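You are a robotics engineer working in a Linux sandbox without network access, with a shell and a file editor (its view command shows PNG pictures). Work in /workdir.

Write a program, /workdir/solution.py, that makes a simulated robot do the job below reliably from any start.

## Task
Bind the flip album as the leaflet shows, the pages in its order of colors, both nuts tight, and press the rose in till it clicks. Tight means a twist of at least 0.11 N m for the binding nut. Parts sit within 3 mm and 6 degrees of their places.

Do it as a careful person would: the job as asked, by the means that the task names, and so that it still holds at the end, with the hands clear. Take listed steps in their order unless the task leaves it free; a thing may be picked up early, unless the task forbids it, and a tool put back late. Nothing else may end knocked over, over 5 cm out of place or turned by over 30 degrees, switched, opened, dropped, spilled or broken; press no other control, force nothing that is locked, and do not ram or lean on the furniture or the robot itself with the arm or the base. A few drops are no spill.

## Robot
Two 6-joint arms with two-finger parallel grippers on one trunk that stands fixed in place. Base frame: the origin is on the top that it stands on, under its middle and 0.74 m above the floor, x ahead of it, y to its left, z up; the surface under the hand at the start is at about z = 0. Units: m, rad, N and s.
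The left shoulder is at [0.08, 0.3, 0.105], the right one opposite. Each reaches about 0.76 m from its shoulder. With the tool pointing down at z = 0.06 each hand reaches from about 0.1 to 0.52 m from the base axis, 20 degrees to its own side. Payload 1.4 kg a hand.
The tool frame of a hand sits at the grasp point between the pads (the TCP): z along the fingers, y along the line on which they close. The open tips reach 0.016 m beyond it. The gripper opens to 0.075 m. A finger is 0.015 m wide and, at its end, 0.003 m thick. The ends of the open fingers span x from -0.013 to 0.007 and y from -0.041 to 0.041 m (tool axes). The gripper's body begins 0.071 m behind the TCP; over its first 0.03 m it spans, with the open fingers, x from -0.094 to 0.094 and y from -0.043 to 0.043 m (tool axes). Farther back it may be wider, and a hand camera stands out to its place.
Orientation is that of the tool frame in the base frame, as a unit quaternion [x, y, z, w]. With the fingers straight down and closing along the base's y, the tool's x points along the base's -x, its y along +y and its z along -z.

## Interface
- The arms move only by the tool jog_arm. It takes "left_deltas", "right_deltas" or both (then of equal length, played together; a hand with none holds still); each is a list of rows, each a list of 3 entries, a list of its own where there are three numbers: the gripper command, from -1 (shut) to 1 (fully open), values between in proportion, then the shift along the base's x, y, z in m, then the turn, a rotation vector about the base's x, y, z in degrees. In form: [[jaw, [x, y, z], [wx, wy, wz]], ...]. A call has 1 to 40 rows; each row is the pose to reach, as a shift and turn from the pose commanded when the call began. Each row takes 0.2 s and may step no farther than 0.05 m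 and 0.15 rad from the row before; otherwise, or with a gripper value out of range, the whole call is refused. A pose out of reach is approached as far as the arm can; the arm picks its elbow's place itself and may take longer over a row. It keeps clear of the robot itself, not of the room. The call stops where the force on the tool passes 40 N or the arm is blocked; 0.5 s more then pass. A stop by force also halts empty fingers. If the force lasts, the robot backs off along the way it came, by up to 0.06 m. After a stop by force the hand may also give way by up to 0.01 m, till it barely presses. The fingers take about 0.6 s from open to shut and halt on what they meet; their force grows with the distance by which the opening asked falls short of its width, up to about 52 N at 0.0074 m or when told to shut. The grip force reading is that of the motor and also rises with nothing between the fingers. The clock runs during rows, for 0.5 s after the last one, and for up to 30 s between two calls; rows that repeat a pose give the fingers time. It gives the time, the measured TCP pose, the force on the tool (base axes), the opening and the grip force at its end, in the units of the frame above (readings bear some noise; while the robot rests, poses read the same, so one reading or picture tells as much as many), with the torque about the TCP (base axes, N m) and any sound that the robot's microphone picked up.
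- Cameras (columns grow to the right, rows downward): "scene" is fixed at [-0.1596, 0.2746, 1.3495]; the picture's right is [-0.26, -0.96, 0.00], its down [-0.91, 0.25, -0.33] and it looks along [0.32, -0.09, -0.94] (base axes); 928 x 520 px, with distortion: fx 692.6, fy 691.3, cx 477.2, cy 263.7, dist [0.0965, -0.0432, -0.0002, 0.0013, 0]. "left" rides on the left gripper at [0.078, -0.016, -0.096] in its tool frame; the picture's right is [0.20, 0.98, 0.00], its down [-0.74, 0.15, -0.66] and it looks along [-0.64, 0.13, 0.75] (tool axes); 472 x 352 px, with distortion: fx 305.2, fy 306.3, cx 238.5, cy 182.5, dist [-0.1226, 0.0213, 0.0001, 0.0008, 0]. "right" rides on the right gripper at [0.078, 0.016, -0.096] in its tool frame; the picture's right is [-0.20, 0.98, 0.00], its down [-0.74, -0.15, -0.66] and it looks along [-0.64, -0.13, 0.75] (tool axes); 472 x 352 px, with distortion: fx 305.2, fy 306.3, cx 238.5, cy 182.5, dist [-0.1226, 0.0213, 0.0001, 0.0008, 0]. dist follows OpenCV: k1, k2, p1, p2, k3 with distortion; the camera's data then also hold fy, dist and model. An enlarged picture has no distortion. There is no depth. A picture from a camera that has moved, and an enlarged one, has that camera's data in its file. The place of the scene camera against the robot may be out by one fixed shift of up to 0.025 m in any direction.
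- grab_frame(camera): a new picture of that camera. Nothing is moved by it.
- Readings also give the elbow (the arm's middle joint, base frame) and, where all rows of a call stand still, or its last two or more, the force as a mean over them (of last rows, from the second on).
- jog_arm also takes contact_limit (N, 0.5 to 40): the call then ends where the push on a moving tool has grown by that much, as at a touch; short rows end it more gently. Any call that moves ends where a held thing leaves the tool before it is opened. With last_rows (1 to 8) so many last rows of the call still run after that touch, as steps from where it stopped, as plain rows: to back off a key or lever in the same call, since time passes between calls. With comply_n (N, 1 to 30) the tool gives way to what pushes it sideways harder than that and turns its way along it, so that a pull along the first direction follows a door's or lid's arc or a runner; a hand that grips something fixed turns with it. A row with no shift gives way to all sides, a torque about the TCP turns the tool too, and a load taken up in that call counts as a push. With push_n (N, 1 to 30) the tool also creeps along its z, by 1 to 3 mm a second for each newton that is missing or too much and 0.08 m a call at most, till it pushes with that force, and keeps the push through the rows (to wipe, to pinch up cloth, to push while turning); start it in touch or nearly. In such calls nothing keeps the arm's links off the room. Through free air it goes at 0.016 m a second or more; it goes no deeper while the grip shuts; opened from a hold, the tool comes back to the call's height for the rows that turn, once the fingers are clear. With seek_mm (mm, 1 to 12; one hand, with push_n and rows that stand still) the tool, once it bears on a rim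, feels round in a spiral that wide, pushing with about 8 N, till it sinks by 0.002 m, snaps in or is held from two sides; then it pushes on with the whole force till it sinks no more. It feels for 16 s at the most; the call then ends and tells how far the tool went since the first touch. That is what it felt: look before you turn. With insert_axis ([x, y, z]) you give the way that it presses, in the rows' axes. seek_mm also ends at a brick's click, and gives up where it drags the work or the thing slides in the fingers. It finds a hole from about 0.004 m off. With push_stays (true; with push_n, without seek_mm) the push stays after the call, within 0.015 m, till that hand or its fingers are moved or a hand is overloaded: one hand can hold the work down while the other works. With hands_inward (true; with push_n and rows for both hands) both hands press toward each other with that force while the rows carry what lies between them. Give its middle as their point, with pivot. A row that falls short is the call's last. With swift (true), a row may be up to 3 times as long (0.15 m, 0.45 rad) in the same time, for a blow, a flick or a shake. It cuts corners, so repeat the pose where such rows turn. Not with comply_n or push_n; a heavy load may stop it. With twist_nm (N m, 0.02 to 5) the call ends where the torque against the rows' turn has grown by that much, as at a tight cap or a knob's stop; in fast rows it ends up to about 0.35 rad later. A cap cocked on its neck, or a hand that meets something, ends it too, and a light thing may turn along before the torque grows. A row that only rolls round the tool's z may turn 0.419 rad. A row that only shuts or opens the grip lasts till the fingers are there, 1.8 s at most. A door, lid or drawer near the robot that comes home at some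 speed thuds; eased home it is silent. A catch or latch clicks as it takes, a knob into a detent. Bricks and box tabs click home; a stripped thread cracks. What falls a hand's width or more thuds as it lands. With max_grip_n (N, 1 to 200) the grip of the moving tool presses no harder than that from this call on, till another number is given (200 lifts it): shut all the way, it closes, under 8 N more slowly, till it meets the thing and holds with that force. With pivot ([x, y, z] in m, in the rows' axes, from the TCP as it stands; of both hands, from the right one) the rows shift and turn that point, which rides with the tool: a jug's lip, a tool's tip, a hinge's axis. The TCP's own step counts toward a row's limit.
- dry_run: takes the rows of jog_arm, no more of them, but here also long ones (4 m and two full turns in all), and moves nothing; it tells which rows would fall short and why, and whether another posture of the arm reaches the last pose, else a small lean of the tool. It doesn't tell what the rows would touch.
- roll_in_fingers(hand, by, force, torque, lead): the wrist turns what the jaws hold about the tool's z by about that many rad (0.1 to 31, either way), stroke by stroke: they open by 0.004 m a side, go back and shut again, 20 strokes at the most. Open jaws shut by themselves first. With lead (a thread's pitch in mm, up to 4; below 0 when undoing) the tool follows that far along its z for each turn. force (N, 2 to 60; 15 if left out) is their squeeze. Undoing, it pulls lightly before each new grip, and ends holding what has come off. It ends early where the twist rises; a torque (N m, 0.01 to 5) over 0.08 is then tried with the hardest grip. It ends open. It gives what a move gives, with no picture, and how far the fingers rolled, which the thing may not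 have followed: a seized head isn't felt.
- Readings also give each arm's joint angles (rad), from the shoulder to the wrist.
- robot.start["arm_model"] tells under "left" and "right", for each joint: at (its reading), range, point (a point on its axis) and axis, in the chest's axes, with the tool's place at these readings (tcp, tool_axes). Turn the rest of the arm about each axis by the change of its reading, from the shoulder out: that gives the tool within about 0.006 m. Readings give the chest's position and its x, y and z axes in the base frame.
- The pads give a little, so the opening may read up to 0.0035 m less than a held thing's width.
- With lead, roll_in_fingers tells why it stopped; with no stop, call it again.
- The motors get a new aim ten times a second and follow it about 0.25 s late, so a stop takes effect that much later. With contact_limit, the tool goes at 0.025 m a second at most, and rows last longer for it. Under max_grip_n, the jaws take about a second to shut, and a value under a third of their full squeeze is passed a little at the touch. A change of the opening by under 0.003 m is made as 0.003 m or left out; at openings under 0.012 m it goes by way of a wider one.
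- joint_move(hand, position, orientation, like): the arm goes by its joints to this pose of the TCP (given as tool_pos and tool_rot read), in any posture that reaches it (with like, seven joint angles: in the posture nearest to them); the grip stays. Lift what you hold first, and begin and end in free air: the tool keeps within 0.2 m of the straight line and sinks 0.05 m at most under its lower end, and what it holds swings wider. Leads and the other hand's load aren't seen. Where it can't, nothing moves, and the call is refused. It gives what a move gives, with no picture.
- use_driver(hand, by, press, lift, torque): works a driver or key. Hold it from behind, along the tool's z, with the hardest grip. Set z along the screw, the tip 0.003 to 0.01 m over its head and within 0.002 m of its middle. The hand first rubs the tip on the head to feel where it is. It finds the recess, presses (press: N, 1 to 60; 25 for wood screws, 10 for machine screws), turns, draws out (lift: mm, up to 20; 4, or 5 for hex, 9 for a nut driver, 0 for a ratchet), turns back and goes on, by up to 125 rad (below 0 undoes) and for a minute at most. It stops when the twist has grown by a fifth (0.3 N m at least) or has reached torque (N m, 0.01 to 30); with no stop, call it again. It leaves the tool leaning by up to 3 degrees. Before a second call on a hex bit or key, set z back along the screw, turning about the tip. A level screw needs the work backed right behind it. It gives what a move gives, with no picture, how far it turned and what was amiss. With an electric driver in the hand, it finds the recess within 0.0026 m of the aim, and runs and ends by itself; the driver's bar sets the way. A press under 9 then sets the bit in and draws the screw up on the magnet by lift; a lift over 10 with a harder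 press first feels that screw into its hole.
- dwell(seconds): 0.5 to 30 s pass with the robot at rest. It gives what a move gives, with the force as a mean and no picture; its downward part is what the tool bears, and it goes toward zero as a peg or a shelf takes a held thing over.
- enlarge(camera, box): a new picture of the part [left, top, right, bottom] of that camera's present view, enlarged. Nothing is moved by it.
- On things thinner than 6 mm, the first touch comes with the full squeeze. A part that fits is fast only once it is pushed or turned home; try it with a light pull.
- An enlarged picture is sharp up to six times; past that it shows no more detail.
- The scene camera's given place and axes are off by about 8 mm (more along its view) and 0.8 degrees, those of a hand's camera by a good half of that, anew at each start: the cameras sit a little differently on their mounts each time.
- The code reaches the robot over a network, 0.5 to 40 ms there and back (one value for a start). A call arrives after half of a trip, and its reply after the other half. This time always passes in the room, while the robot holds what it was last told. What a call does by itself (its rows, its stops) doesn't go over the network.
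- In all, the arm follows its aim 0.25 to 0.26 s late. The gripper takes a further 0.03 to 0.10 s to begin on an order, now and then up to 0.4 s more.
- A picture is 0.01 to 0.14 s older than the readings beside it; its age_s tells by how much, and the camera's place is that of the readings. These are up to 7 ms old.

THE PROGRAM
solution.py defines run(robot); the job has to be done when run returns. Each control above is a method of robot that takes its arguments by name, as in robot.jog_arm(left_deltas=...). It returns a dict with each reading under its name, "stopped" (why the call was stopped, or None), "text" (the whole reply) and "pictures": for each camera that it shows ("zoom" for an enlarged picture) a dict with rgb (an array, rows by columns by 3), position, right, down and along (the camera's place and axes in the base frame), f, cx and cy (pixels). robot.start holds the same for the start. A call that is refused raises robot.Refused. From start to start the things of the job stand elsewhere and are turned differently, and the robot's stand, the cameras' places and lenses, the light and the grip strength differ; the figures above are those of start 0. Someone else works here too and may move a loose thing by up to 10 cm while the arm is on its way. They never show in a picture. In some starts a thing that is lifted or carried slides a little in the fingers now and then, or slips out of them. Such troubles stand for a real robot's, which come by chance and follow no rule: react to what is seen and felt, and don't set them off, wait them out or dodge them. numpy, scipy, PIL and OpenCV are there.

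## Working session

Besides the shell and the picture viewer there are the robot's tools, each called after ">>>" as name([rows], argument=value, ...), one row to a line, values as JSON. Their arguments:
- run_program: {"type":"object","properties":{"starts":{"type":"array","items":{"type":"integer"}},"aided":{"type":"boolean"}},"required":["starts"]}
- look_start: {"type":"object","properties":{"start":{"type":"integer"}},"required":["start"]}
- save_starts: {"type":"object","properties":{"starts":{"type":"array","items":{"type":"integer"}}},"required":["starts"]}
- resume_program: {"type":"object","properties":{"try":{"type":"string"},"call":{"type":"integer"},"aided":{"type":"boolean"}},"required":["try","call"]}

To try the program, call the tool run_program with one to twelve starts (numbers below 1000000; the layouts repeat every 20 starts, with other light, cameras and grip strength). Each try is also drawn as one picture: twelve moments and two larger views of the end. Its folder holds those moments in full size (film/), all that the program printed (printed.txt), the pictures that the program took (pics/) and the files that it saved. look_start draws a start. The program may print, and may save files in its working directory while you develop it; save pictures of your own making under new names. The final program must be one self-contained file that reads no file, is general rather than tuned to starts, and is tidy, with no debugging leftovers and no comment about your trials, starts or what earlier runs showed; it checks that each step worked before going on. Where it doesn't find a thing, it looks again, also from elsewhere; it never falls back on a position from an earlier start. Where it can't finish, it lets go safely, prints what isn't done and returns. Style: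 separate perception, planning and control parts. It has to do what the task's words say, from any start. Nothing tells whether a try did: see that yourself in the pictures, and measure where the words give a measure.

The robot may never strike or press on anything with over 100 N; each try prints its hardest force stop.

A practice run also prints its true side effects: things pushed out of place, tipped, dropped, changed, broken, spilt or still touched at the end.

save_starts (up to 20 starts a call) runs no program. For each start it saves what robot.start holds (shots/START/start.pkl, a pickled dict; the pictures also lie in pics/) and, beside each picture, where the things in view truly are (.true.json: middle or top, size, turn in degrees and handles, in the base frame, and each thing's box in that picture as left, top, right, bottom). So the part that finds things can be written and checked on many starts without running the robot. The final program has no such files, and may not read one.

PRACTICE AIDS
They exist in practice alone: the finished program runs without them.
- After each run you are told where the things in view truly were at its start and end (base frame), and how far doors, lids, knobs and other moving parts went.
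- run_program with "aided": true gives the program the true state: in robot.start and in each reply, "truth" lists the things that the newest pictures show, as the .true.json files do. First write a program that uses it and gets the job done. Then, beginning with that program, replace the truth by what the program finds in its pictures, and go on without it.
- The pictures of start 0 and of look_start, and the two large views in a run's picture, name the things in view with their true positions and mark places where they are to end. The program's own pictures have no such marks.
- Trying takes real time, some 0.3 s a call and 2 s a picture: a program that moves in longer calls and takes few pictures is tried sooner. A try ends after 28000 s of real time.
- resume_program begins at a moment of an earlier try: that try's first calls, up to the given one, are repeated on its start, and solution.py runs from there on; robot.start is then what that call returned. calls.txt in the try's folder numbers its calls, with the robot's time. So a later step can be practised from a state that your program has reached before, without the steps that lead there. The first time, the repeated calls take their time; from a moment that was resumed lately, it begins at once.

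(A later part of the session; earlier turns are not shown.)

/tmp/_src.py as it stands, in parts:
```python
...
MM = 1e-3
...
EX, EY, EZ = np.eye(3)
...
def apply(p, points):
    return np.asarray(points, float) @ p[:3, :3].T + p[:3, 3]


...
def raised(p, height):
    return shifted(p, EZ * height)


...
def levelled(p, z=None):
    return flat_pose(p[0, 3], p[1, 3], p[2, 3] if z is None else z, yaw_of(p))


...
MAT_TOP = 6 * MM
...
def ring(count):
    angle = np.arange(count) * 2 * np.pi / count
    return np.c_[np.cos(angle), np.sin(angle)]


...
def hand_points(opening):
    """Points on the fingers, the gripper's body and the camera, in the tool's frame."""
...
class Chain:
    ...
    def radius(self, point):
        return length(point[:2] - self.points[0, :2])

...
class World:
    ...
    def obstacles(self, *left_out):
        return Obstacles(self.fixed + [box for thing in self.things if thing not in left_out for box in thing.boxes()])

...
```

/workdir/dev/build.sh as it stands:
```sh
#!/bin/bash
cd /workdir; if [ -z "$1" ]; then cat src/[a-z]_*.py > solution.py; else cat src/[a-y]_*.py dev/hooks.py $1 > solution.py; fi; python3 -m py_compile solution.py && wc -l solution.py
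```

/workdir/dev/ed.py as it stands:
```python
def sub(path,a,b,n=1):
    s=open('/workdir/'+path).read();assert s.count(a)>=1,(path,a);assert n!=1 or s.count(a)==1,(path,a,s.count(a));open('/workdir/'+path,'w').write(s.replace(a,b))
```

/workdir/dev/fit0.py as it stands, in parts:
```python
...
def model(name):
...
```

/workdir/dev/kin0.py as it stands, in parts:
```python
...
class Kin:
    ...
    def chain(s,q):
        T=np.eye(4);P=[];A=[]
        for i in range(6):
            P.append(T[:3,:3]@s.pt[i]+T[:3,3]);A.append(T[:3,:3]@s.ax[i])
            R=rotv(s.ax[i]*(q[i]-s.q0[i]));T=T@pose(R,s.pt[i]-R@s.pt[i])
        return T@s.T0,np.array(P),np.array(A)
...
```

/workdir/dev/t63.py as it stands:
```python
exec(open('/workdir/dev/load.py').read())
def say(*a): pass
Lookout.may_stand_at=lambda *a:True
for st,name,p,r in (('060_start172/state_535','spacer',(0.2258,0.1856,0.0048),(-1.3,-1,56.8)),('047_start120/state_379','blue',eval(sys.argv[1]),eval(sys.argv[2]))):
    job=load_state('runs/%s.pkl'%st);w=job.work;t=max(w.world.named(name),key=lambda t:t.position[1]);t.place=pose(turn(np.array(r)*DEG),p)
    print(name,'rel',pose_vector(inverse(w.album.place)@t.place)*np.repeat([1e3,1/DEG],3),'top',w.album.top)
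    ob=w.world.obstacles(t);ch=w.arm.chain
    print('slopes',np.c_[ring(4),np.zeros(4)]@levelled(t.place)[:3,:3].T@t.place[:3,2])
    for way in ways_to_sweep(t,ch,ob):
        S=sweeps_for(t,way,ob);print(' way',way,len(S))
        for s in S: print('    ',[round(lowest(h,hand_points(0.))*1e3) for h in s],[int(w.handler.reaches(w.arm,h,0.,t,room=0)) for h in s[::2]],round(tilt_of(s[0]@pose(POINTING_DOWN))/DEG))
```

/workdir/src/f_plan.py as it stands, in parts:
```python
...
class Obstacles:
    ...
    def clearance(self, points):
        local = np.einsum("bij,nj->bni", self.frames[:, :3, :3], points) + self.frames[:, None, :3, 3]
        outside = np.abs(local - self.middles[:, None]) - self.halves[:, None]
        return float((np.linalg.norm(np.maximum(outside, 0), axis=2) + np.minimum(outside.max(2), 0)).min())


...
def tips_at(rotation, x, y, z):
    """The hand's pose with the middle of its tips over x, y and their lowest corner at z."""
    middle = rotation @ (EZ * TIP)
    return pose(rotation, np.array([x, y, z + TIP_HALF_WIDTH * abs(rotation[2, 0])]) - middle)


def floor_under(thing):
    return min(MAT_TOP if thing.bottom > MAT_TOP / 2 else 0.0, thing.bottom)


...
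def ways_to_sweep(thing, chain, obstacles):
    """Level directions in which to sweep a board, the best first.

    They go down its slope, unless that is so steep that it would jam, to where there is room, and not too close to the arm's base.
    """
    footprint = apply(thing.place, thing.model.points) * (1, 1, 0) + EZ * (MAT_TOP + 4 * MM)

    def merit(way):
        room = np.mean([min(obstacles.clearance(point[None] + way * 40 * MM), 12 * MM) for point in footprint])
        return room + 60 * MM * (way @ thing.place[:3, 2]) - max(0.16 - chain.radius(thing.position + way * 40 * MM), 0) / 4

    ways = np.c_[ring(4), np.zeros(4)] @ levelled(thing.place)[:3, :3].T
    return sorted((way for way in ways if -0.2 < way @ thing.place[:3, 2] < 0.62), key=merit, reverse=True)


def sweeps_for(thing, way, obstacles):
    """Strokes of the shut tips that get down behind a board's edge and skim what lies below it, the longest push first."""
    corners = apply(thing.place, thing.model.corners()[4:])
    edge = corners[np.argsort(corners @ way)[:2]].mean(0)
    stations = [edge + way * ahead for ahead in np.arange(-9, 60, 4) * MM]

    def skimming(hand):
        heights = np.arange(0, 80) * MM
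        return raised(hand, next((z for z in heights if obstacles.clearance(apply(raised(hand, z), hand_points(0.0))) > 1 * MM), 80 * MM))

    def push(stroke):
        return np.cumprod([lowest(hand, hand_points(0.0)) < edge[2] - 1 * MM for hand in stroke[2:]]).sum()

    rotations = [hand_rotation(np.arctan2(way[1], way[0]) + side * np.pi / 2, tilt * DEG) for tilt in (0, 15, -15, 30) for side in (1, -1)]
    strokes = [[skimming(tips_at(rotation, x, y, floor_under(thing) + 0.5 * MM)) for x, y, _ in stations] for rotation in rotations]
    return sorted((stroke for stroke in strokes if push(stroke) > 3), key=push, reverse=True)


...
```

```bash
cd /workdir && python3 - <<'E'
exec(open('/workdir/dev/ed.py').read())
sub('src/f_plan.py','''    They go down its slope, unless that is so steep that it would jam, to where there is room, and not too close to the arm's base.
    """
    footprint = apply(thing.place, thing.model.points) * (1, 1, 0) + EZ * (MAT_TOP + 4 * MM)

    def merit(way):
        room = np.mean([min(obstacles.clearance(point[None] + way * 40 * MM), 12 * MM) for point in footprint])
        return room + 60 * MM * (way @ thing.place[:3, 2]) - max(0.16 - chain.radius(thing.position + way * 40 * MM), 0) / 4

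    ways = np.c_[ring(4), np.zeros(4)] @ levelled(thing.place)[:3, :3].T
    return sorted((way for way in ways if -0.2 < way @ thing.place[:3, 2] < 0.62), key=merit, reverse=True)
''','''    They go down its slope, unless that is so steep that it may jam, to where there is room, and not too close to the arm's base.
    """
    footprint = apply(thing.place, thing.model.points) * (1, 1, 0) + EZ * (MAT_TOP + 4 * MM)

    def merit(way):
        room = np.mean([min(obstacles.clearance(point[None] + way * 40 * MM), 12 * MM) for point in footprint])
        slope, cramp = way @ thing.place[:3, 2], max(0.16 - chain.radius(thing.position + way * 40 * MM), 0)
        return slope < 0.62, room + 60 * MM * slope - cramp / 4

    ways = np.c_[ring(4), np.zeros(4)] @ levelled(thing.place)[:3, :3].T
    return sorted((way for way in ways if way @ thing.place[:3, 2] > -0.2), key=merit, reverse=True)
''')
sub('src/f_plan.py','''    stations = [edge + way * ahead for ahead in np.arange(-9, 60, 4) * MM]

    def skimming(hand):
        heights = np.arange(0, 80) * MM
        return raised(hand, next((z for z in heights if obstacles.clearance(apply(raised(hand, z), hand_points(0.0))) > 1 * MM), 80 * MM))
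''','''    lines = [edge + np.cross(EZ, way) * aside * MM + np.outer(np.arange(-9, 60, 4) * MM, way) for aside in (0, 5, -5)]

    def skimming(hand):
        for _ in range(40):
            lack = 1 * MM - obstacles.clearance(apply(hand, hand_points(0.0)))
            if lack <= 0:
                break
            hand = raised(hand, max(lack, 1 * MM))
        return hand
''')
sub('src/f_plan.py','''    strokes = [[skimming(tips_at(rotation, x, y, floor_under(thing) + 0.5 * MM)) for x, y, _ in stations] for rotation in rotations]
''','''    strokes = [[skimming(tips_at(rotation, x, y, floor_under(thing) + 0.5 * MM)) for x, y, _ in line]
               for line in lines for rotation in rotations]
''')
E
time python3 dev/t63.py "(0.2307,0.2438,0.0243)" "(29,-41.4,-104.1)" | cut -c1-150; cat dev/r1.py
```

```text
spacer rel [   1.18  -41.02   -1.2    -0.41    2.42 -179.02] top 0.025
slopes [-0.    0.03  0.   -0.03]
 way [-0.84  0.55  0.  ] 0
 way [-0.55 -0.84  0.  ] 10
     [5, 5, 5, 5, 5, 5, 5, 5, 5, 5, 5, 5, 5, 5, 5, 5, 5, 5] [0, 0, 0, 0, 0, 0, 0, 0, 0] 0
     [5, 5, 5, 5, 5, 5, 5, 5, 5, 5, 5, 5, 5, 5, 5, 5, 5, 5] [0, 0, 0, 0, 0, 0, 0, 0, 0] 15
     [5, 5, 5, 5, 5, 5, 5, 5, 5, 5, 5, 5, 5, 5, 5, 5, 5, 5] [1, 1, 1, 1, 1, 1, 1, 1, 1] 30
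     [5, 5, 5, 5, 5, 5, 5, 5, 5, 5, 5, 5, 5, 5, 5, 5, 5, 5] [0, 0, 0, 0, 0, 0, 0, 0, 0] 15
     [5, 5, 5, 5, 5, 5, 5, 5, 5, 5, 5, 5, 5, 5, 5, 5, 5, 5] [0, 0, 0, 0, 0, 0, 0, 0, 0] 0
     [5, 5, 5, 5, 5, 5, 5, 5, 5, 5, 5, 5, 5, 5, 5, 5, 5, 5] [1, 1, 1, 1, 1, 1, 1, 1, 1] 15
     [5, 5, 5, 5, 5, 5, 5, 5, 5, 5, 5, 5, 5, 5, 5, 5, 5, 5] [0, 0, 0, 0, 0, 0, 0, 0, 0] 15
     [5, 5, 5, 5, 5, 5, 5, 5, 5, 5, 5, 5, 5, 5, 5, 5, 5, 5] [0, 0, 0, 0, 0, 0, 0, 0, 0] 15
     [5, 5, 5, 5, 5, 5, 5, 5, 5, 5, 5, 5, 12, 12, 12, 12, 12, 20] [0, 0, 0, 0, 0, 0, 0, 0, 0] 0
     [5, 5, 5, 5, 5, 5, 5, 5, 5, 45, 47, 5, 5, 5, 5, 5, 5, 5] [1, 1, 1, 1, 1, 1, 1, 1, 1] 30
 way [0.55 0.84 0.  ] 8
     [5, 5, 5, 5, 5, 5, 5, 5, 5, 5, 5, 5, 5, 5, 5, 5, 5, 5] [0, 0, 0, 0, 0, 0, 0, 0, 0] 0
     [5, 5, 5, 5, 5, 5, 5, 5, 5, 5, 5, 5, 5, 5, 5, 5, 5, 5] [0, 0, 0, 0, 0, 0, 0, 0, 0] 15
     [5, 5, 5, 5, 5, 5, 5, 5, 5, 5, 5, 5, 5, 5, 5, 5, 5, 5] [1, 1, 1, 1, 1, 1, 1, 1, 1] 30
     [5, 5, 5, 5, 5, 5, 5, 5, 5, 5, 5, 5, 5, 5, 5, 5, 5, 5] [0, 0, 0, 0, 0, 0, 0, 0, 0] 0
     [5, 5, 5, 5, 5, 5, 5, 5, 5, 5, 5, 5, 5, 5, 5, 5, 5, 5] [0, 0, 0, 0, 0, 0, 0, 0, 0] 15
     [5, 5, 5, 5, 5, 5, 5, 5, 5, 5, 5, 5, 5, 5, 5, 5, 5, 5] [1, 1, 1, 1, 1, 1, 1, 1, 1] 15
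     [5, 5, 5, 5, 5, 5, 5, 5, 5, 5, 5, 5, 5, 5, 5, 5, 5, 5] [0, 0, 0, 0, 0, 0, 0, 0, 0] 15
     [5, 5, 5, 5, 5, 5, 5, 5, 46, 45, 5, 5, 5, 5, 5, 5, 5, 45] [1, 1, 1, 1, 1, 1, 1, 1, 1] 30
 way [ 0.84 -0.55  0.  ] 17
     [5, 5, 5, 5, 5, 5, 20, 37, 37, 36, 37, 36, 36, 36, 36, 36, 36, 36] [1, 1, 1, 1, 1, 1, 1, 1, 1] 0
     [5, 5, 5, 5, 5, 5, 21, 36, 37, 36, 37, 36, 36, 36, 36, 36, 36, 36] [1, 1, 1, 1, 1, 1, 1, 1, 1] 0
     [5, 5, 5, 5, 5, 5, 21, 36, 36, 36, 37, 37, 37, 37, 37, 37, 37, 37] [1, 1, 1, 1, 1, 1, 1, 1, 1] 15
     [5, 5, 5, 5, 5, 5, 16, 36, 36, 36, 37, 37, 37, 37, 37, 37, 37, 37] [1, 1, 1, 1, 1, 1, 1, 1, 1] 15
     [5, 5, 5, 5, 5, 5, 19, 37, 37, 36, 37, 37, 37, 37, 37, 37, 37, 37] [1, 1, 1, 1, 1, 1, 1, 1, 1] 15
     [5, 5, 5, 5, 5, 7, 16, 37, 36, 36, 36, 36, 36, 36, 36, 36, 36, 36] [1, 1, 1, 1, 1, 1, 1, 1, 1] 30
     [5, 5, 5, 5, 5, 5, 19, 37, 37, 36, 37, 36, 36, 36, 36, 36, 36, 36] [1, 1, 1, 1, 1, 1, 1, 1, 1] 0
     [5, 5, 5, 5, 5, 5, 20, 37, 37, 36, 37, 36, 36, 36, 36, 36, 36, 36] [1, 1, 1, 1, 1, 1, 1, 1, 1] 0
     [5, 5, 5, 5, 5, 5, 21, 37, 36, 36, 37, 37, 37, 37, 37, 37, 37, 37] [1, 1, 1, 1, 1, 1, 1, 1, 1] 15
     [5, 5, 5, 5, 5, 5, 15, 37, 36, 36, 37, 37, 37, 37, 37, 37, 37, 37] [1, 1, 1, 1, 1, 1, 1, 1, 1] 15
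     [5, 5, 5, 5, 5, 5, 19, 37, 37, 36, 37, 37, 37, 37, 37, 37, 37, 37] [1, 1, 1, 1, 1, 1, 1, 1, 1] 15
     [5, 5, 5, 5, 5, 7, 16, 36, 36, 36, 36, 36, 36, 36, 36, 36, 36, 36] [1, 1, 1, 1, 1, 1, 1, 1, 1] 30
     [5, 5, 5, 5, 5, 5, 20, 36, 37, 36, 37, 36, 36, 36, 36, 36, 36, 36] [1, 1, 1, 1, 1, 1, 1, 1, 1] 0
     [5, 5, 5, 5, 5, 5, 20, 37, 37, 36, 37, 36, 36, 36, 36, 36, 36, 36] [1, 1, 1, 1, 1, 1, 1, 1, 1] 0
     [5, 5, 5, 5, 5, 5, 20, 36, 36, 36, 37, 37, 37, 37, 37, 37, 37, 37] [1, 1, 1, 1, 1, 1, 1, 1, 1] 15
     [5, 5, 5, 5, 5, 5, 18, 37, 36, 36, 37, 37, 37, 37, 37, 37, 37, 37] [1, 1, 1, 1, 1, 1, 1, 1, 1] 15
     [5, 5, 5, 5, 5, 7, 16, 36, 36, 36, 36, 36, 36, 36, 36, 36, 36, 36] [1, 1, 1, 1, 1, 1, 1, 1, 1] 30
blue rel [ -3.75 -32.14  17.43  45.06  -0.09   0.  ] top 0.029
slopes [ 0.   -0.69 -0.    0.69]
 way [-0.34 -0.94  0.  ] 4
     [5, 5, 5, 5, 5, 5, 5, 5, 5, 5, 5, 5, 5, 5, 5, 5, 5, 5] [0, 0, 0, 0, 0, 0, 0, 0, 0] 0
     [5, 5, 23, 23, 23, 23, 23, 23, 23, 23, 23, 23, 23, 23, 23, 23, 23, 23] [1, 1, 1, 1, 1, 1, 1, 1, 1] 15
     [5, 5, 22, 22, 22, 22, 22, 22, 22, 22, 22, 22, 22, 22, 22, 22, 22, 22] [0, 0, 0, 0, 0, 0, 0, 0, 0] 15
     [5, 5, 5, 5, 5, 5, 5, 5, 5, 5, 5, 5, 5, 5, 5, 5, 5, 5] [0, 0, 0, 0, 0, 0, 0, 0, 0] 15
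 way [0.34 0.94 0.  ] 4
     [5, 5, 5, 5, 5, 5, 5, 5, 5, 5, 5, 5, 5, 5, 5, 5, 5, 5] [0, 0, 0, 0, 0, 0, 0, 0, 0] 0
     [22, 22, 22, 22, 22, 22, 22, 22, 22, 22, 22, 22, 22, 22, 22, 22, 22, 22] [0, 0, 0, 0, 0, 0, 0, 0, 0] 15
     [14, 23, 23, 23, 23, 23, 23, 23, 23, 23, 23, 23, 23, 23, 23, 23, 23, 23] [1, 1, 1, 1, 1, 1, 1, 1, 1] 15
     [5, 5, 5, 5, 5, 5, 5, 5, 5, 5, 5, 5, 5, 5, 5, 5, 5, 5] [0, 0, 0, 0, 0, 0, 0, 0, 0] 15
 way [-0.94  0.34  0.  ] 24
     [36, 37, 36, 38, 38, 38, 37, 22, 5, 5, 5, 5, 5, 5, 5, 5, 5, 5] [1, 1, 1, 1, 1, 1, 1, 1, 1] 0
     [37, 37, 36, 38, 38, 38, 37, 22, 5, 5, 5, 5, 5, 5, 5, 5, 5, 5] [1, 1, 1, 1, 1, 1, 1, 1, 1] 0
     [37, 37, 37, 37, 38, 38, 38, 22, 5, 5, 5, 5, 5, 5, 5, 5, 5, 5] [1, 1, 1, 1, 1, 1, 1, 1, 1] 15
     [37, 37, 37, 37, 38, 38, 38, 22, 5, 5, 5, 5, 5, 5, 5, 5, 5, 5] [1, 1, 1, 1, 1, 1, 1, 1, 1] 15
     [37, 37, 37, 37, 38, 38, 37, 25, 12, 5, 5, 5, 5, 5, 5, 5, 5, 5] [1, 1, 1, 1, 1, 1, 1, 1, 1] 15
     [36, 37, 37, 38, 38, 38, 37, 25, 12, 5, 5, 5, 5, 5, 5, 5, 5, 5] [1, 1, 1, 1, 1, 1, 1, 1, 1] 15
     [37, 37, 37, 38, 38, 38, 38, 24, 8, 5, 5, 5, 5, 5, 5, 5, 5, 5] [1, 1, 1, 1, 1, 1, 1, 1, 1] 30
     [37, 37, 37, 37, 38, 38, 38, 23, 8, 5, 5, 5, 5, 5, 5, 5, 5, 5] [1, 1, 1, 1, 1, 1, 1, 1, 1] 30
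     [36, 37, 36, 38, 38, 38, 37, 22, 5, 5, 5, 5, 5, 5, 5, 5, 5, 5] [1, 1, 1, 1, 1, 1, 1, 1, 1] 0
     [37, 37, 36, 38, 38, 38, 37, 22, 5, 5, 5, 5, 5, 5, 5, 5, 5, 5] [1, 1, 1, 1, 1, 1, 1, 1, 1] 0
     [37, 37, 37, 37, 38, 38, 38, 22, 5, 5, 5, 5, 5, 5, 5, 5, 5, 5] [1, 1, 1, 1, 1, 1, 1, 1, 1] 15
     [37, 37, 37, 37, 38, 38, 38, 22, 5, 5, 5, 5, 5, 5, 5, 5, 5, 5] [1, 1, 1, 1, 1, 1, 1, 1, 1] 15
     [37, 36, 37, 37, 38, 38, 37, 25, 12, 5, 5, 5, 5, 5, 5, 5, 5, 5] [1, 1, 1, 1, 1, 1, 1, 1, 1] 15
     [36, 37, 37, 38, 38, 38, 37, 25, 12, 5, 5, 5, 5, 5, 5, 5, 5, 5] [1, 1, 1, 1, 1, 1, 1, 1, 1] 15
     [37, 37, 37, 38, 38, 38, 38, 24, 8, 5, 5, 5, 5, 5, 5, 5, 5, 5] [1, 1, 1, 1, 1, 1, 1, 1, 1] 30
     [37, 37, 37, 37, 38, 38, 38, 23, 8, 5, 5, 5, 5, 5, 5, 5, 5, 5] [1, 1, 1, 1, 1, 1, 1, 1, 1] 30
     [37, 37, 36, 38, 38, 38, 37, 22, 5, 5, 5, 5, 5, 5, 5, 5, 5, 5] [1, 1, 1, 1, 1, 1, 1, 1, 1] 0
     [37, 37, 37, 38, 38, 38, 37, 22, 5, 5, 5, 5, 5, 5, 5, 5, 5, 5] [1, 1, 1, 1, 1, 1, 1, 1, 1] 0
     [37, 37, 37, 37, 38, 38, 38, 22, 5, 5, 5, 5, 5, 5, 5, 5, 5, 5] [1, 1, 1, 1, 1, 1, 1, 1, 1] 15
     [37, 37, 37, 37, 38, 38, 38, 22, 5, 5, 5, 5, 5, 5, 5, 5, 5, 5] [1, 1, 1, 1, 1, 1, 1, 1, 1] 15
     [37, 37, 37, 38, 38, 38, 37, 25, 12, 5, 5, 5, 5, 5, 5, 5, 5, 5] [1, 1, 1, 1, 1, 1, 1, 1, 1] 15
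     [36, 37, 37, 38, 38, 38, 37, 25, 12, 5, 5, 5, 5, 5, 5, 5, 5, 5] [1, 1, 1, 1, 1, 1, 1, 1, 1] 15
     [37, 37, 37, 38, 38, 38, 38, 24, 8, 5, 5, 5, 5, 5, 5, 5, 5, 5] [1, 1, 1, 1, 1, 1, 1, 0, 0] 30
     [37, 37, 37, 38, 38, 38, 38, 23, 8, 5, 5, 5, 5, 5, 5, 5, 5, 5] [1, 1, 1, 1, 1, 1, 1, 1, 1] 30
import glob,re
CASES={'060_start175':(559,546,'front',(0.1933,0.1591),None),'060_start172':(548,535,'spacer',(0.2372,0.1781),None),
       '060_start171':(572,560,'blue',(0.2406,0.192),None),'060_start170':(485,471,'green',(0.2253,0.2018),None),'060_start180':(354,342,'spacer',(0.2373,0.2354),None),
       '047_start120':(390,379,'blue',(0.2166,0.2429),None),'047_start122':(192,176,'pink',(0.2136,0.2028),None),'047_start127':(312,299,'yellow',(0.2095,0.1964),None)}
def run(robot):
    def pos(s,c): return [j for j in pickle.load(open('/workdir/runs/%s/jogs.pkl'%s,'rb'))[1] if j[0]==c][0][3]['left_tool_pos']
    s=min(CASES,key=lambda s:length(np.array(pos(s,CASES[s][0]))-robot.start['left_tool_pos']));call,state,name,hint,album=CASES[s];print('case',s)
    def body(job):
        CALLS[0]=call
        for a in job.arms: a.gains=getattr(a,'gains',np.ones(3,np.float32));a.note(robot.start);a.lose_aim();a.held=None
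        w=job.work;a=w.arm;a.parked=False;job.arms[1].parked=length(job.arms[1].joints-job.arms[1].chain.rest)<.2
        if album: w.album.place=flat_pose(album[0],album[1],MAT_TOP,album[2]*DEG)
        t=max(w.world.named(name),key=lambda t:t.position[1]);t.place=flat_pose(*hint,.07,0);t.lost=True
        w.handler.let_go(a,FULL_OPENING,10*MM)
        st=Stacking(w)
        try:
            assert not st.is_stacked(t)
            w.handler.bring(t,lambda g:st.seat_for(t,g) is not None,lambda g:st.thread(t,g),lambda:st.is_stacked(t),lambda:w.get_ready_for(t));print('RECOVERED')
        finally: job.withdraw()
    resumed(robot,'/workdir/runs/%s/state_%d.pkl'%(s,state),body)
real	0m29.879s
user	0m29.924s
sys	0m0.092s
```

```bash
cd /workdir && dev/build.sh dev/r1.py
```

```text
2767 solution.py
```

>>> resume_program(try="060_start172", call=548, aided=true)

```text
start 172: the program ran to its end; ended at 788 s after 115 calls; force stops 0; side effects: none; picture: runs/071_start172/film.png
truly, at the start (base frame, m): back cover middle [0.278, 0.164, 0.033], turned -72.0 degrees; spacer strip middle [0.443, 0.248, 0.017], turned -1.0 degrees; album page middle [0.342, -0.025, 0.019], turned -91.0 degrees; spacer strip middle [0.442, 0.205, 0.017], turned -1.0 degrees; album page middle [0.264, 0.347, 0.019], turned -91.0 degrees; spacer strip middle [0.441, 0.162, 0.017], turned -1.0 degrees; album page middle [0.428, -0.027, 0.019], turned -91.0 degrees; spacer strip middle [0.44, 0.119, 0.017], turned -1.0 degrees; album page middle [0.436, 0.343, 0.019], turned -91.0 degrees; spacer strip middle [0.439, 0.076, 0.017], turned -1.0 degrees; album page middle [0.256, -0.023, 0.017], turned -91.0 degrees; front cover middle [0.35, 0.349, 0.017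], turned -91.0 degrees; paper rose middle [0.336, 0.432, 0.016], turned -133.0 degrees; page rest middle [0.35, 0.349, 0.011], turned -91.0 degrees; spacer rest middle [0.441, 0.162, 0.011], turned -91.0 degrees; project board middle [0.481, 0.161, 0.003], turned -91.0 degrees
truly, at the end (base frame, m): back cover middle [0.274, 0.167, 0.033], turned -123.0 degrees; spacer strip middle [0.291, 0.155, 0.012], turned -123.0 degrees; album page middle [0.272, 0.164, 0.018], turned -123.0 degrees; spacer strip middle [0.291, 0.155, 0.019], turned -123.0 degrees; album page middle [0.272, 0.163, 0.025], turned -123.0 degrees; spacer strip middle [0.291, 0.156, 0.026], turned -123.0 degrees; album page middle [0.271, 0.164, 0.032], turned -123.0 degrees; spacer strip middle [0.291, 0.156, 0.033], turned 57.0 degrees; album page middle [0.436, 0.343, 0.019], turned -91.0 degrees; spacer strip middle [0.439, 0.076, 0.017], turned -1.0 degrees; album page middle [0.256, -0.023, 0.017], turned -91.0 degrees; front cover middle [0.35, 0.349, 0.017], turned -91.0 degrees; binding nut middle [0.207, -0.183, 0.015], turned -75.0 degrees; paper rose middle [0.336, 0.432, 0.016], turned -133.0 degrees; page rest middle [0.35, 0.349, 0.011], turned -91.0 degrees; spacer rest middle [0.441, 0.162, 0.011], turned -91.0 degrees
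case 060_start172
RECOVERED
```

>>> resume_program(try="047_start120", call=390, aided=true)

```text
start 120: the program ran to its end; ended at 651 s after 136 calls; force stops 0; side effects: none; picture: runs/072_start120/film.png
truly, at the start (base frame, m): back cover middle [0.164, 0.191, 0.031], turned 152.0 degrees; spacer strip middle [0.435, 0.306, 0.017], turned 0.0 degrees; album page middle [0.34, 0.031, 0.019], turned -90.0 degrees; spacer strip middle [0.435, 0.263, 0.017], turned 0.0 degrees; album page middle [0.254, 0.401, 0.019], turned -90.0 degrees; spacer strip middle [0.435, 0.22, 0.017], turned 0.0 degrees; album page middle [0.426, 0.031, 0.019], turned -90.0 degrees; spacer strip middle [0.435, 0.177, 0.017], turned 0.0 degrees; album page middle [0.426, 0.401, 0.019], turned -90.0 degrees; spacer strip middle [0.435, 0.134, 0.017], turned 0.0 degrees; album page middle [0.254, 0.031, 0.017], turned -90.0 degrees; front cover middle [0.34, 0.405, 0.017], turned -90.0 degrees; binding nut middle [0.365, -0.126, 0.015], turned -45.0 degrees; binding nut middle [0.336, -0.183, 0.01], turned 19.0 degrees; paper rose middle [0.207, 0.57, 0.016], turned 97.0 degrees; spacer rest middle [0.435, 0.22, 0.011], turned -90.0 degrees
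truly, at the end (base frame, m): back cover middle [0.27, 0.223, 0.033], turned -111.0 degrees; spacer strip middle [0.289, 0.216, 0.012], turned -111.0 degrees; album page middle [0.268, 0.219, 0.018], turned -111.0 degrees; spacer strip middle [0.288, 0.216, 0.019], turned -111.0 degrees; album page middle [0.268, 0.22, 0.025], turned -112.0 degrees; spacer strip middle [0.288, 0.216, 0.026], turned -112.0 degrees; album page middle [0.269, 0.219, 0.032], turned -111.0 degrees; spacer strip middle [0.288, 0.215, 0.033], turned -111.0 degrees; album page middle [0.268, 0.219, 0.039], turned -111.0 degrees; spacer strip middle [0.435, 0.134, 0.017], turned 0.0 degrees; album page middle [0.254, 0.031, 0.017], turned -90.0 degrees; front cover middle [0.34, 0.405, 0.017], turned -90.0 degrees; binding nut middle [0.365, -0.126, 0.015], turned -45.0 degrees; binding nut middle [0.336, -0.183, 0.01], turned 19.0 degrees; paper rose middle [0.207, 0.57, 0.016], turned 97.0 degrees; spacer rest middle [0.435, 0.22, 0.011], turned -90.0 degrees
case 047_start120
RECOVERED
```

```bash
cd /workdir && rm -rf bak/src_08 && cp -r src bak/src_08 && python3 dev/final.py && python3 dev/lint.py; cat dev/final.py; cat src/a_geometry.py | head -60; cat src/j_place.py src/k_stack.py src/l_fit.py
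```

```text
2635 lines; longest 143
unknown attrs ['Refused', 'WeakSet', 'as_matrix', 'as_rotvec', 'dry_run', 'enlarge', 'from_matrix', 'from_quat', 'grab_frame', 'islice', 'jog_arm', 'lru_cache', 'product']
unused ['run']
import ast,glob
src=''.join(open(f).read() for f in sorted(glob.glob('/workdir/src/[a-z]_*.py')))
lines=src.split('\n');drop=set()
for n in ast.walk(ast.parse(src)):
    if isinstance(n,ast.Expr) and isinstance(n.value,ast.Call) and isinstance(n.value.func,ast.Name) and n.value.func.id in('say','checkpoint'):
        drop|=set(range(n.lineno-1,n.end_lineno))
    if isinstance(n,ast.FunctionDef) and n.name=='offs': drop|=set(range(n.lineno-1,n.end_lineno+1))
out='\n'.join(l for i,l in enumerate(lines) if i not in drop).rstrip()+'\n'
open('/workdir/solution.py','w').write(out);compile(out,'solution.py','exec');print(len(out.split('\n')),'lines; longest',max(map(len,out.split('\n'))))
"""Binds the flip album: stacks spacers, pages and cover on the posts, tightens both nuts, presses the rose in.

Parts of this file: geometry, part models, perception, calibration, planning, control, the job.
Poses are 4 x 4 matrices in metres. The world frame has the table top at z = 0.
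"""
import copy
import functools
import itertools
import weakref

import cv2
import numpy as np
from scipy.spatial.transform import Rotation

# ---------------------------------------------------------------------------------------------- geometry

MM = 1e-3
DEG = np.pi / 180
EX, EY, EZ = np.eye(3)


def turn(vector):
    return cv2.Rodrigues(np.asarray(vector, float))[0]


def turn_vector(rotation):
    axis = np.array([rotation[2, 1] - rotation[1, 2], rotation[0, 2] - rotation[2, 0], rotation[1, 0] - rotation[0, 1]])
    cosine, sine = (np.trace(rotation) - 1) / 2, np.sqrt(axis @ axis) / 2
    if cosine < -0.99:
        return Rotation.from_matrix(rotation).as_rotvec()
    return axis / 2 * (np.arctan2(sine, cosine) / sine if sine > 1e-9 else 1.0)


def pose(rotation=None, position=(0, 0, 0)):
    result = np.eye(4)
    if rotation is not None:
        result[:3, :3] = rotation
    result[:3, 3] = position
    return result


def flat_pose(x, y, z, yaw):
    return pose(turn(EZ * yaw), (x, y, z))


def inverse(p):
    return pose(p[:3, :3].T, -p[:3, :3].T @ p[:3, 3])


def apply(p, points):
    return np.asarray(points, float) @ p[:3, :3].T + p[:3, 3]


def lowest(p, points):
    return float(apply(p, points)[:, 2].min())


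def shifted(p, offset):
    return pose(p[:3, :3], p[:3, 3] + offset)

# ----------------------------------------------------------------------------------------------- the job

POSTS_PRIOR = pose_information(1.5 * MM, 1.5 * MM, 0.4 * MM, 0.1 * DEG, 0.1 * DEG, 0.4 * DEG)


class Workplace:
    """Keeps the album at its site on the mat, where the left arm works on it."""

    def __init__(self, lookout):
        self.lookout, self.world, self.arm = lookout, lookout.world, lookout.arms[0]
        self.album = self.world.named("back")[0]
        self.site = album_site(self.world, self.arm.chain)
        self.handler = Handler(lookout, self.site[:3, 3])

    def is_in_the_way(self, thing):
        boards = Obstacles([box for other in self.world.things if isinstance(other, Flat) for box in other.boxes()])
        return (boards.clearance(apply(thing.place, thing.model.points)) < 1.5 * MM
                or Obstacles(Album(self.site).boxes()).clearance(thing.position[None]) < 28 * MM)

    def clear_the_way(self):
        """Takes small parts off the boards and off the album's site."""
        for thing in self.world.things:
            for _ in range(3):
                if isinstance(thing, Round) and self.is_in_the_way(thing):
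                    self.handler.rearrange(thing)

    def view_album(self):
        """A picture from just above the album, along its spine."""
        arm, album = self.arm, self.album
        hand = levelled(album.place) @ pose(hand_rotation(0), (-28 * MM, 0, album.height + 32 * MM))
        joints = arm.chain.solve(hand)
        self.lookout.make_room_for(arm)
        if arm.hand[2, 3] < hand[2, 3] - 2 * MM:
            arm.slide(raised(arm.hand, hand[2, 3] - arm.hand[2, 3]), lever=0.03)
        arm.jaw = FULL_OPENING
        if joints is not None and arm.travel(joints, hand_points(FULL_OPENING), self.world.obstacles(album), height=0.07):
            return arm.look()
        return self.lookout.look_at(arm, album.position) or arm.look()

    def find_album(self):
        for _ in range(3):
            view = self.view_album()
            if self.lookout.sight(self.arm, self.album, view):
                return
            if not self.lookout.spot(self.arm, self.album, view):
                self.lookout.locate(self.album)

    def is_at_site(self):
        offset = pose_vector(inverse(self.site) @ self.album.place)
        return (length(offset[:2]) < 30 * MM and abs(offset[2]) < 3.5 * MM
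                and length(offset[3:5]) < 4 * DEG and abs(offset[5]) < 20 * DEG)

    def set_up(self):
        """Brings the album to its site unless it lies there."""
        def suits(grip):
            return self.handler.reaches(self.arm, self.site @ grip.hand, grip.opening, self.album)

        def is_done():
            self.find_album()
            return self.is_at_site()

        if not self.is_at_site():
            self.handler.bring(self.album, suits, lambda grip: self.handler.put(self.arm, self.album, self.site, grip), is_done)

    def is_on_album(self, thing):
        """Whether a thing lies on or against the album, or where that is to go."""
        outline = apply(thing.place, thing.model.points) * (1, 1, 0) + EZ * (MAT_TOP + 2 * MM)
        albums = [Album(levelled(self.album.place, MAT_TOP))] + [Album(self.site)] * (not self.is_at_site())
        return Obstacles([box for album in albums for box in album.boxes()]).clearance(outline) < 4 * MM

    def get_ready_for(self, thing):
        """Sets a board apart that has fallen on or against the album, and brings the album to its site."""
        if self.is_on_album(thing):
            for _ in range(6):
                self.handler.rearrange(thing)
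                if not self.is_on_album(thing):
                    self.find_album()
                    break
        self.set_up()

    def see_posts(self, thing):
        """Measures a held thing, and corrects the album's place from what shows beside it; gives the picture, or None."""
        view = self.handler.check_held(self.arm, thing)
        fit = self.album.fit(view, inverse(view.camera) @ self.album.place, (5, 3, 2), self.hidden_by(thing, view),
                             information=POSTS_PRIOR)
        say("posts", fit.share, fit.count, self.album.share_of_posts(fit), pose_vector(inverse(self.album.place) @ fit.world))
        if not ((fit.count > 15 and fit.share > 0.45) or (fit.count > 6 and self.album.share_of_posts(fit) > 0.55)):
            return None
        self.album.place = fit.world
        return view

    def check_posts(self, thing):
        """Tries that from three places, as the hand and its load may hide the posts."""
        hand = self.arm.chain.hand(self.arm.goal)
        for back in (0, 20 * MM, -12 * MM):
            if back:
                self.arm.slide(shifted(hand, unit(hand[:3, 0] * (1, 1, 0)) * back))
            view = self.see_posts(thing)
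            if view is not None:
                return view
        raise Setback

    def hidden_by(self, thing, view):
        """What the hand and the thing in it hide of a picture."""
        hidden = view.hidden.copy()
        view.hide(apply(inverse(self.arm.mount) @ self.arm.held, thing.model.points), 4, hidden)
        return hidden

    def was_delivered(self, thing):
        """Whether a thing left the hand over the album. If it was taken back instead, the album is looked for anew."""
        if length((thing.position - self.album.position)[:2]) < 70 * MM:
            return True
        if not thing.lost:
            self.find_album()
        return False

    def view_with(self, expected, from_afar=False):
        """Looks at the album as it should be now, and gives the picture."""
        view = (from_afar and self.lookout.look_at(self.arm, self.album.position, 0.24)) or self.view_album()
        if self.lookout.sight(self.arm, expected, view) or self.lookout.spot(self.arm, expected, view):
            self.album.place = expected.place
        return view

    def touch(self, point):
        """Sets the tips of the shut fingers on a point of the album."""
        arm = self.arm
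        hand = self.album.place @ tips_at(hand_rotation(0), *point)
        above = raised(hand, max(self.album.height - point[2], 0) + 8 * MM)
        arm.set_jaw(0)
        arm.slide(raised(above, 15 * MM), step=15 * MM)
        arm.settle(above, 1.0 * MM, stages=1)
        arm.lower(arm.hand[2, 3] - hand[2, 3], overtravel=3 * MM, step=4 * MM)


class Step:
    """A part of the job, done at the workplace."""

    def __init__(self, work):
        self.work, self.world, self.arm, self.album, self.handler = work, work.world, work.arm, work.album, work.handler


ON_POSTS_PRIOR = pose_information(0.7 * MM, 0.7 * MM, 5 * MM, 2 * DEG, 5 * DEG, 0.5 * DEG)


class Stacking(Step):
    """Threads the boards onto the album's posts."""

    def seat_for(self, thing, grip):
        """How a board held with a grip is to lie in the album's frame, or None where the arm cannot do that."""
        album, seat = self.album, self.album.seat(thing.model, 0)
        for way in [seat, seat @ flat_pose(0, 0, 0, np.pi)] if thing.name == "spacer" else [seat]:
            hand = raised(album.place @ way, album.top) @ grip.hand
            if self.handler.reaches(self.arm, hand, grip.opening, album, thing, lift=POST_TOP + 14 * MM - album.top):
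                return way
        return None

    def thread(self, thing, grip):
        """Brings a held board onto the posts and lets it go just above its place."""
        arm, album, board, seat = self.arm, self.album, thing.model, self.seat_for(thing, grip)

        def over(z, y=0.0):
            return album.place @ shifted(seat, (0, y, z))

        def hole_heights():
            return apply(inverse(over(POST_TOP)) @ arm.hand @ arm.held, board.holes())[:, 2]

        def offs():
            return (apply(inverse(over(POST_TOP)) @ arm.hand @ arm.held, board.holes()) - board.holes()).ravel() * 1e3

        self.handler.carry(arm, thing, over(POST_TOP + 12 * MM, -45 * MM) @ grip.hand, SAFE_HEIGHT)
        for _ in range(7):
            self.work.check_posts(thing)
            arm.settle(over(POST_TOP + 4 * MM) @ inverse(arm.held), 0.7 * MM, stages=1)
            say("   hover", offs())
            arm.lower(hole_heights().max() + 7 * MM, overtravel=0)
            self.handler.check_held(arm, thing, strictly=False)
            say("   in", offs())
            if hole_heights().max() < -3.8 * MM:
                break
            say("MISSED", thing.name)
            arm.slide(raised(arm.hand, 20 * MM), step=5 * MM)
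            arm.slide(over(POST_TOP + 12 * MM, -45 * MM) @ inverse(arm.held))
        else:
            raise Setback
        floor = album.position[2] + album.top + (4.5 if board.name == "spacer" else 0.5) * MM
        arm.lower(lowest(arm.hand, hand_points(board.width)) - floor, overtravel=0, step=4 * MM)
        say("   down", offs() + np.tile([0, 0, POST_TOP - album.top], 2) * 1e3)
        arm.set_jaw(board.width + 10 * MM)
        thing.place, arm.held = over(album.top), None

    def height_over_seat(self, thing, view):
        """How far a board on the posts stands above its seat; None unless the picture shows it on them."""
        seat, holes = self.album.place @ self.album.seat(thing.model, self.album.top), thing.model.holes()
        for guess in (seat, *(seat @ pose(turn(EY * lean * DEG), EZ * 10 * MM) for lean in (-6, 0, 6))):
            fit = thing.fit(view, inverse(view.camera) @ guess, (8, 5, 3, 2), information=ON_POSTS_PRIOR)
            offsets = apply(inverse(seat) @ fit.world, holes) - holes
            say("layer", thing.name, fit.share, fit.count, offsets.ravel() * 1e3, tilt_of(fit.world) / DEG)
            if (fit.share > (0.75 if thing.lost else 0.58) and looks_right(view, thing.model, fit.seen)
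                    and np.abs(offsets[:, :2]).max() < 3.5 * MM and offsets[:, 2].mean() > -2.4 * MM):
                return np.abs(offsets[:, 2]).max()
        return None

    def is_stacked(self, thing):
        """Looks at the album; tells whether the board lies flat on it with the posts through its holes.

        A board that has slipped may lie just beside the posts, which only the close look tells.
        """
        if not self.work.was_delivered(thing):
            return False
        doubts = 0
        while doubts < (2 if thing.lost else 4):
            stacked = self.album.with_layer(thing.model)
            height = self.height_over_seat(thing, self.work.view_with(stacked, from_afar=doubts == 2))
            if height is not None and height < 4 * MM:
                return True
            if height is not None:
                say("PRESS", thing.name)
                self.work.touch((-8 * MM, HOLE_Y, stacked.top))
            doubts += 1 if height else 2
        thing.lost = True
        return False

    def stack(self, name):
        thing = max(self.world.named(name), key=lambda thing: thing.position[1])
        self.handler.bring(thing, lambda grip: self.seat_for(thing, grip) is not None, lambda grip: self.thread(thing, grip),
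                           lambda: self.is_stacked(thing), lambda: self.work.get_ready_for(thing))
        self.album.layers = self.album.with_layer(thing.model).layers
        self.world.things.remove(thing)


class Fitting(Step):
    """Brings a round part to its seat on top of the album. foot is where its lowest point is to be."""

    PLAY, LEAN = 7 * MM, 20 * DEG

    def seat_for(self, thing, grip, foot):
        """How a part held with a grip is to stand in the album's frame, or None where the arm cannot do that."""
        if grip.pitch > 38 * DEG:
            return None
        bearing = self.arm.chain.bearing(apply(self.album.place, foot)) - yaw_of(self.album.place)
        for swing in sorted(range(-105, 106, 15), key=lambda swing: abs(swing + 60)):
            seat = flat_pose(*(foot - EZ * thing.model.foot), bearing + swing * DEG + np.pi - yaw_of(grip.hand))
            if self.handler.reaches(self.arm, raised(self.album.place @ seat @ grip.hand, 2 * MM), thing.model.width + 6 * MM,
                                    thing, lift=25 * MM, room=1 * MM):
                return seat
        return None

    def measure(self, thing):
        self.work.check_posts(thing)

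    def hover(self, thing, grip, seat, offset):
        """Measures a held part and the album, then holds the part upright at an offset from a seat."""
        arm, foot = self.arm, EZ * thing.model.foot
        above = raised(self.album.place @ seat @ grip.hand, offset[2] + 18 * MM)
        self.handler.carry(arm, thing, shifted(above, -above[:3, 0] * (1, 1, 0) * 6 * MM), SAFE_HEIGHT)
        self.measure(thing)
        lean = np.cross((arm.hand @ arm.held)[:3, 2], EZ)
        hand = pose(turn(lean * (length(lean) > 4 * DEG)) @ arm.hand[:3, :3])
        goal = apply(self.album.place, apply(seat, foot) + offset)
        arm.settle(shifted(hand, goal - apply(hand @ arm.held, foot)), 0.6 * MM, stages=1)
        say("   hover", self.foot_offset(thing, seat) * 1e3, "aim", offset * 1e3)

    def foot_offset(self, thing, seat):
        foot = EZ * thing.model.foot
        return apply(inverse(self.album.place) @ self.arm.hand @ self.arm.held, foot) - apply(seat, foot)

    def release(self, thing, seat):
        thing.place = self.album.place @ seat
        self.handler.let_go(self.arm, thing.model.width + 7 * MM)

    def is_seated(self, thing, foot):
        """Looks at the album; tells whether the part stands upright at its seat."""
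        if not self.work.was_delivered(thing):
            return False
        seat = pose(None, foot - EZ * thing.model.foot)
        view = self.work.view_with(self.album.with_fitting(thing.model, seat))
        thing.place = goal = self.album.place @ seat
        if not self.work.lookout.sight(self.arm, thing, view):
            self.work.lookout.locate(thing)
        say("seated", thing.name, (thing.position - goal[:3, 3]) * 1e3, tilt_of(thing.place) / DEG)
        return length((thing.position - goal[:3, 3])[:2]) < self.PLAY and tilt_of(thing.place) < self.LEAN

    def bring(self, thing, foot, deliver):
        self.handler.bring(thing, lambda grip: self.seat_for(thing, grip, foot) is not None,
                           lambda grip: deliver(thing, grip, self.seat_for(thing, grip, foot)),
                           lambda: self.is_seated(thing, foot), self.work.set_up)

    def book(self, thing, foot):
        """From now on the part counts as one with the album."""
        self.album.fittings.append((thing.model, pose(None, foot - EZ * thing.model.foot)))
        self.world.things.remove(thing)
```

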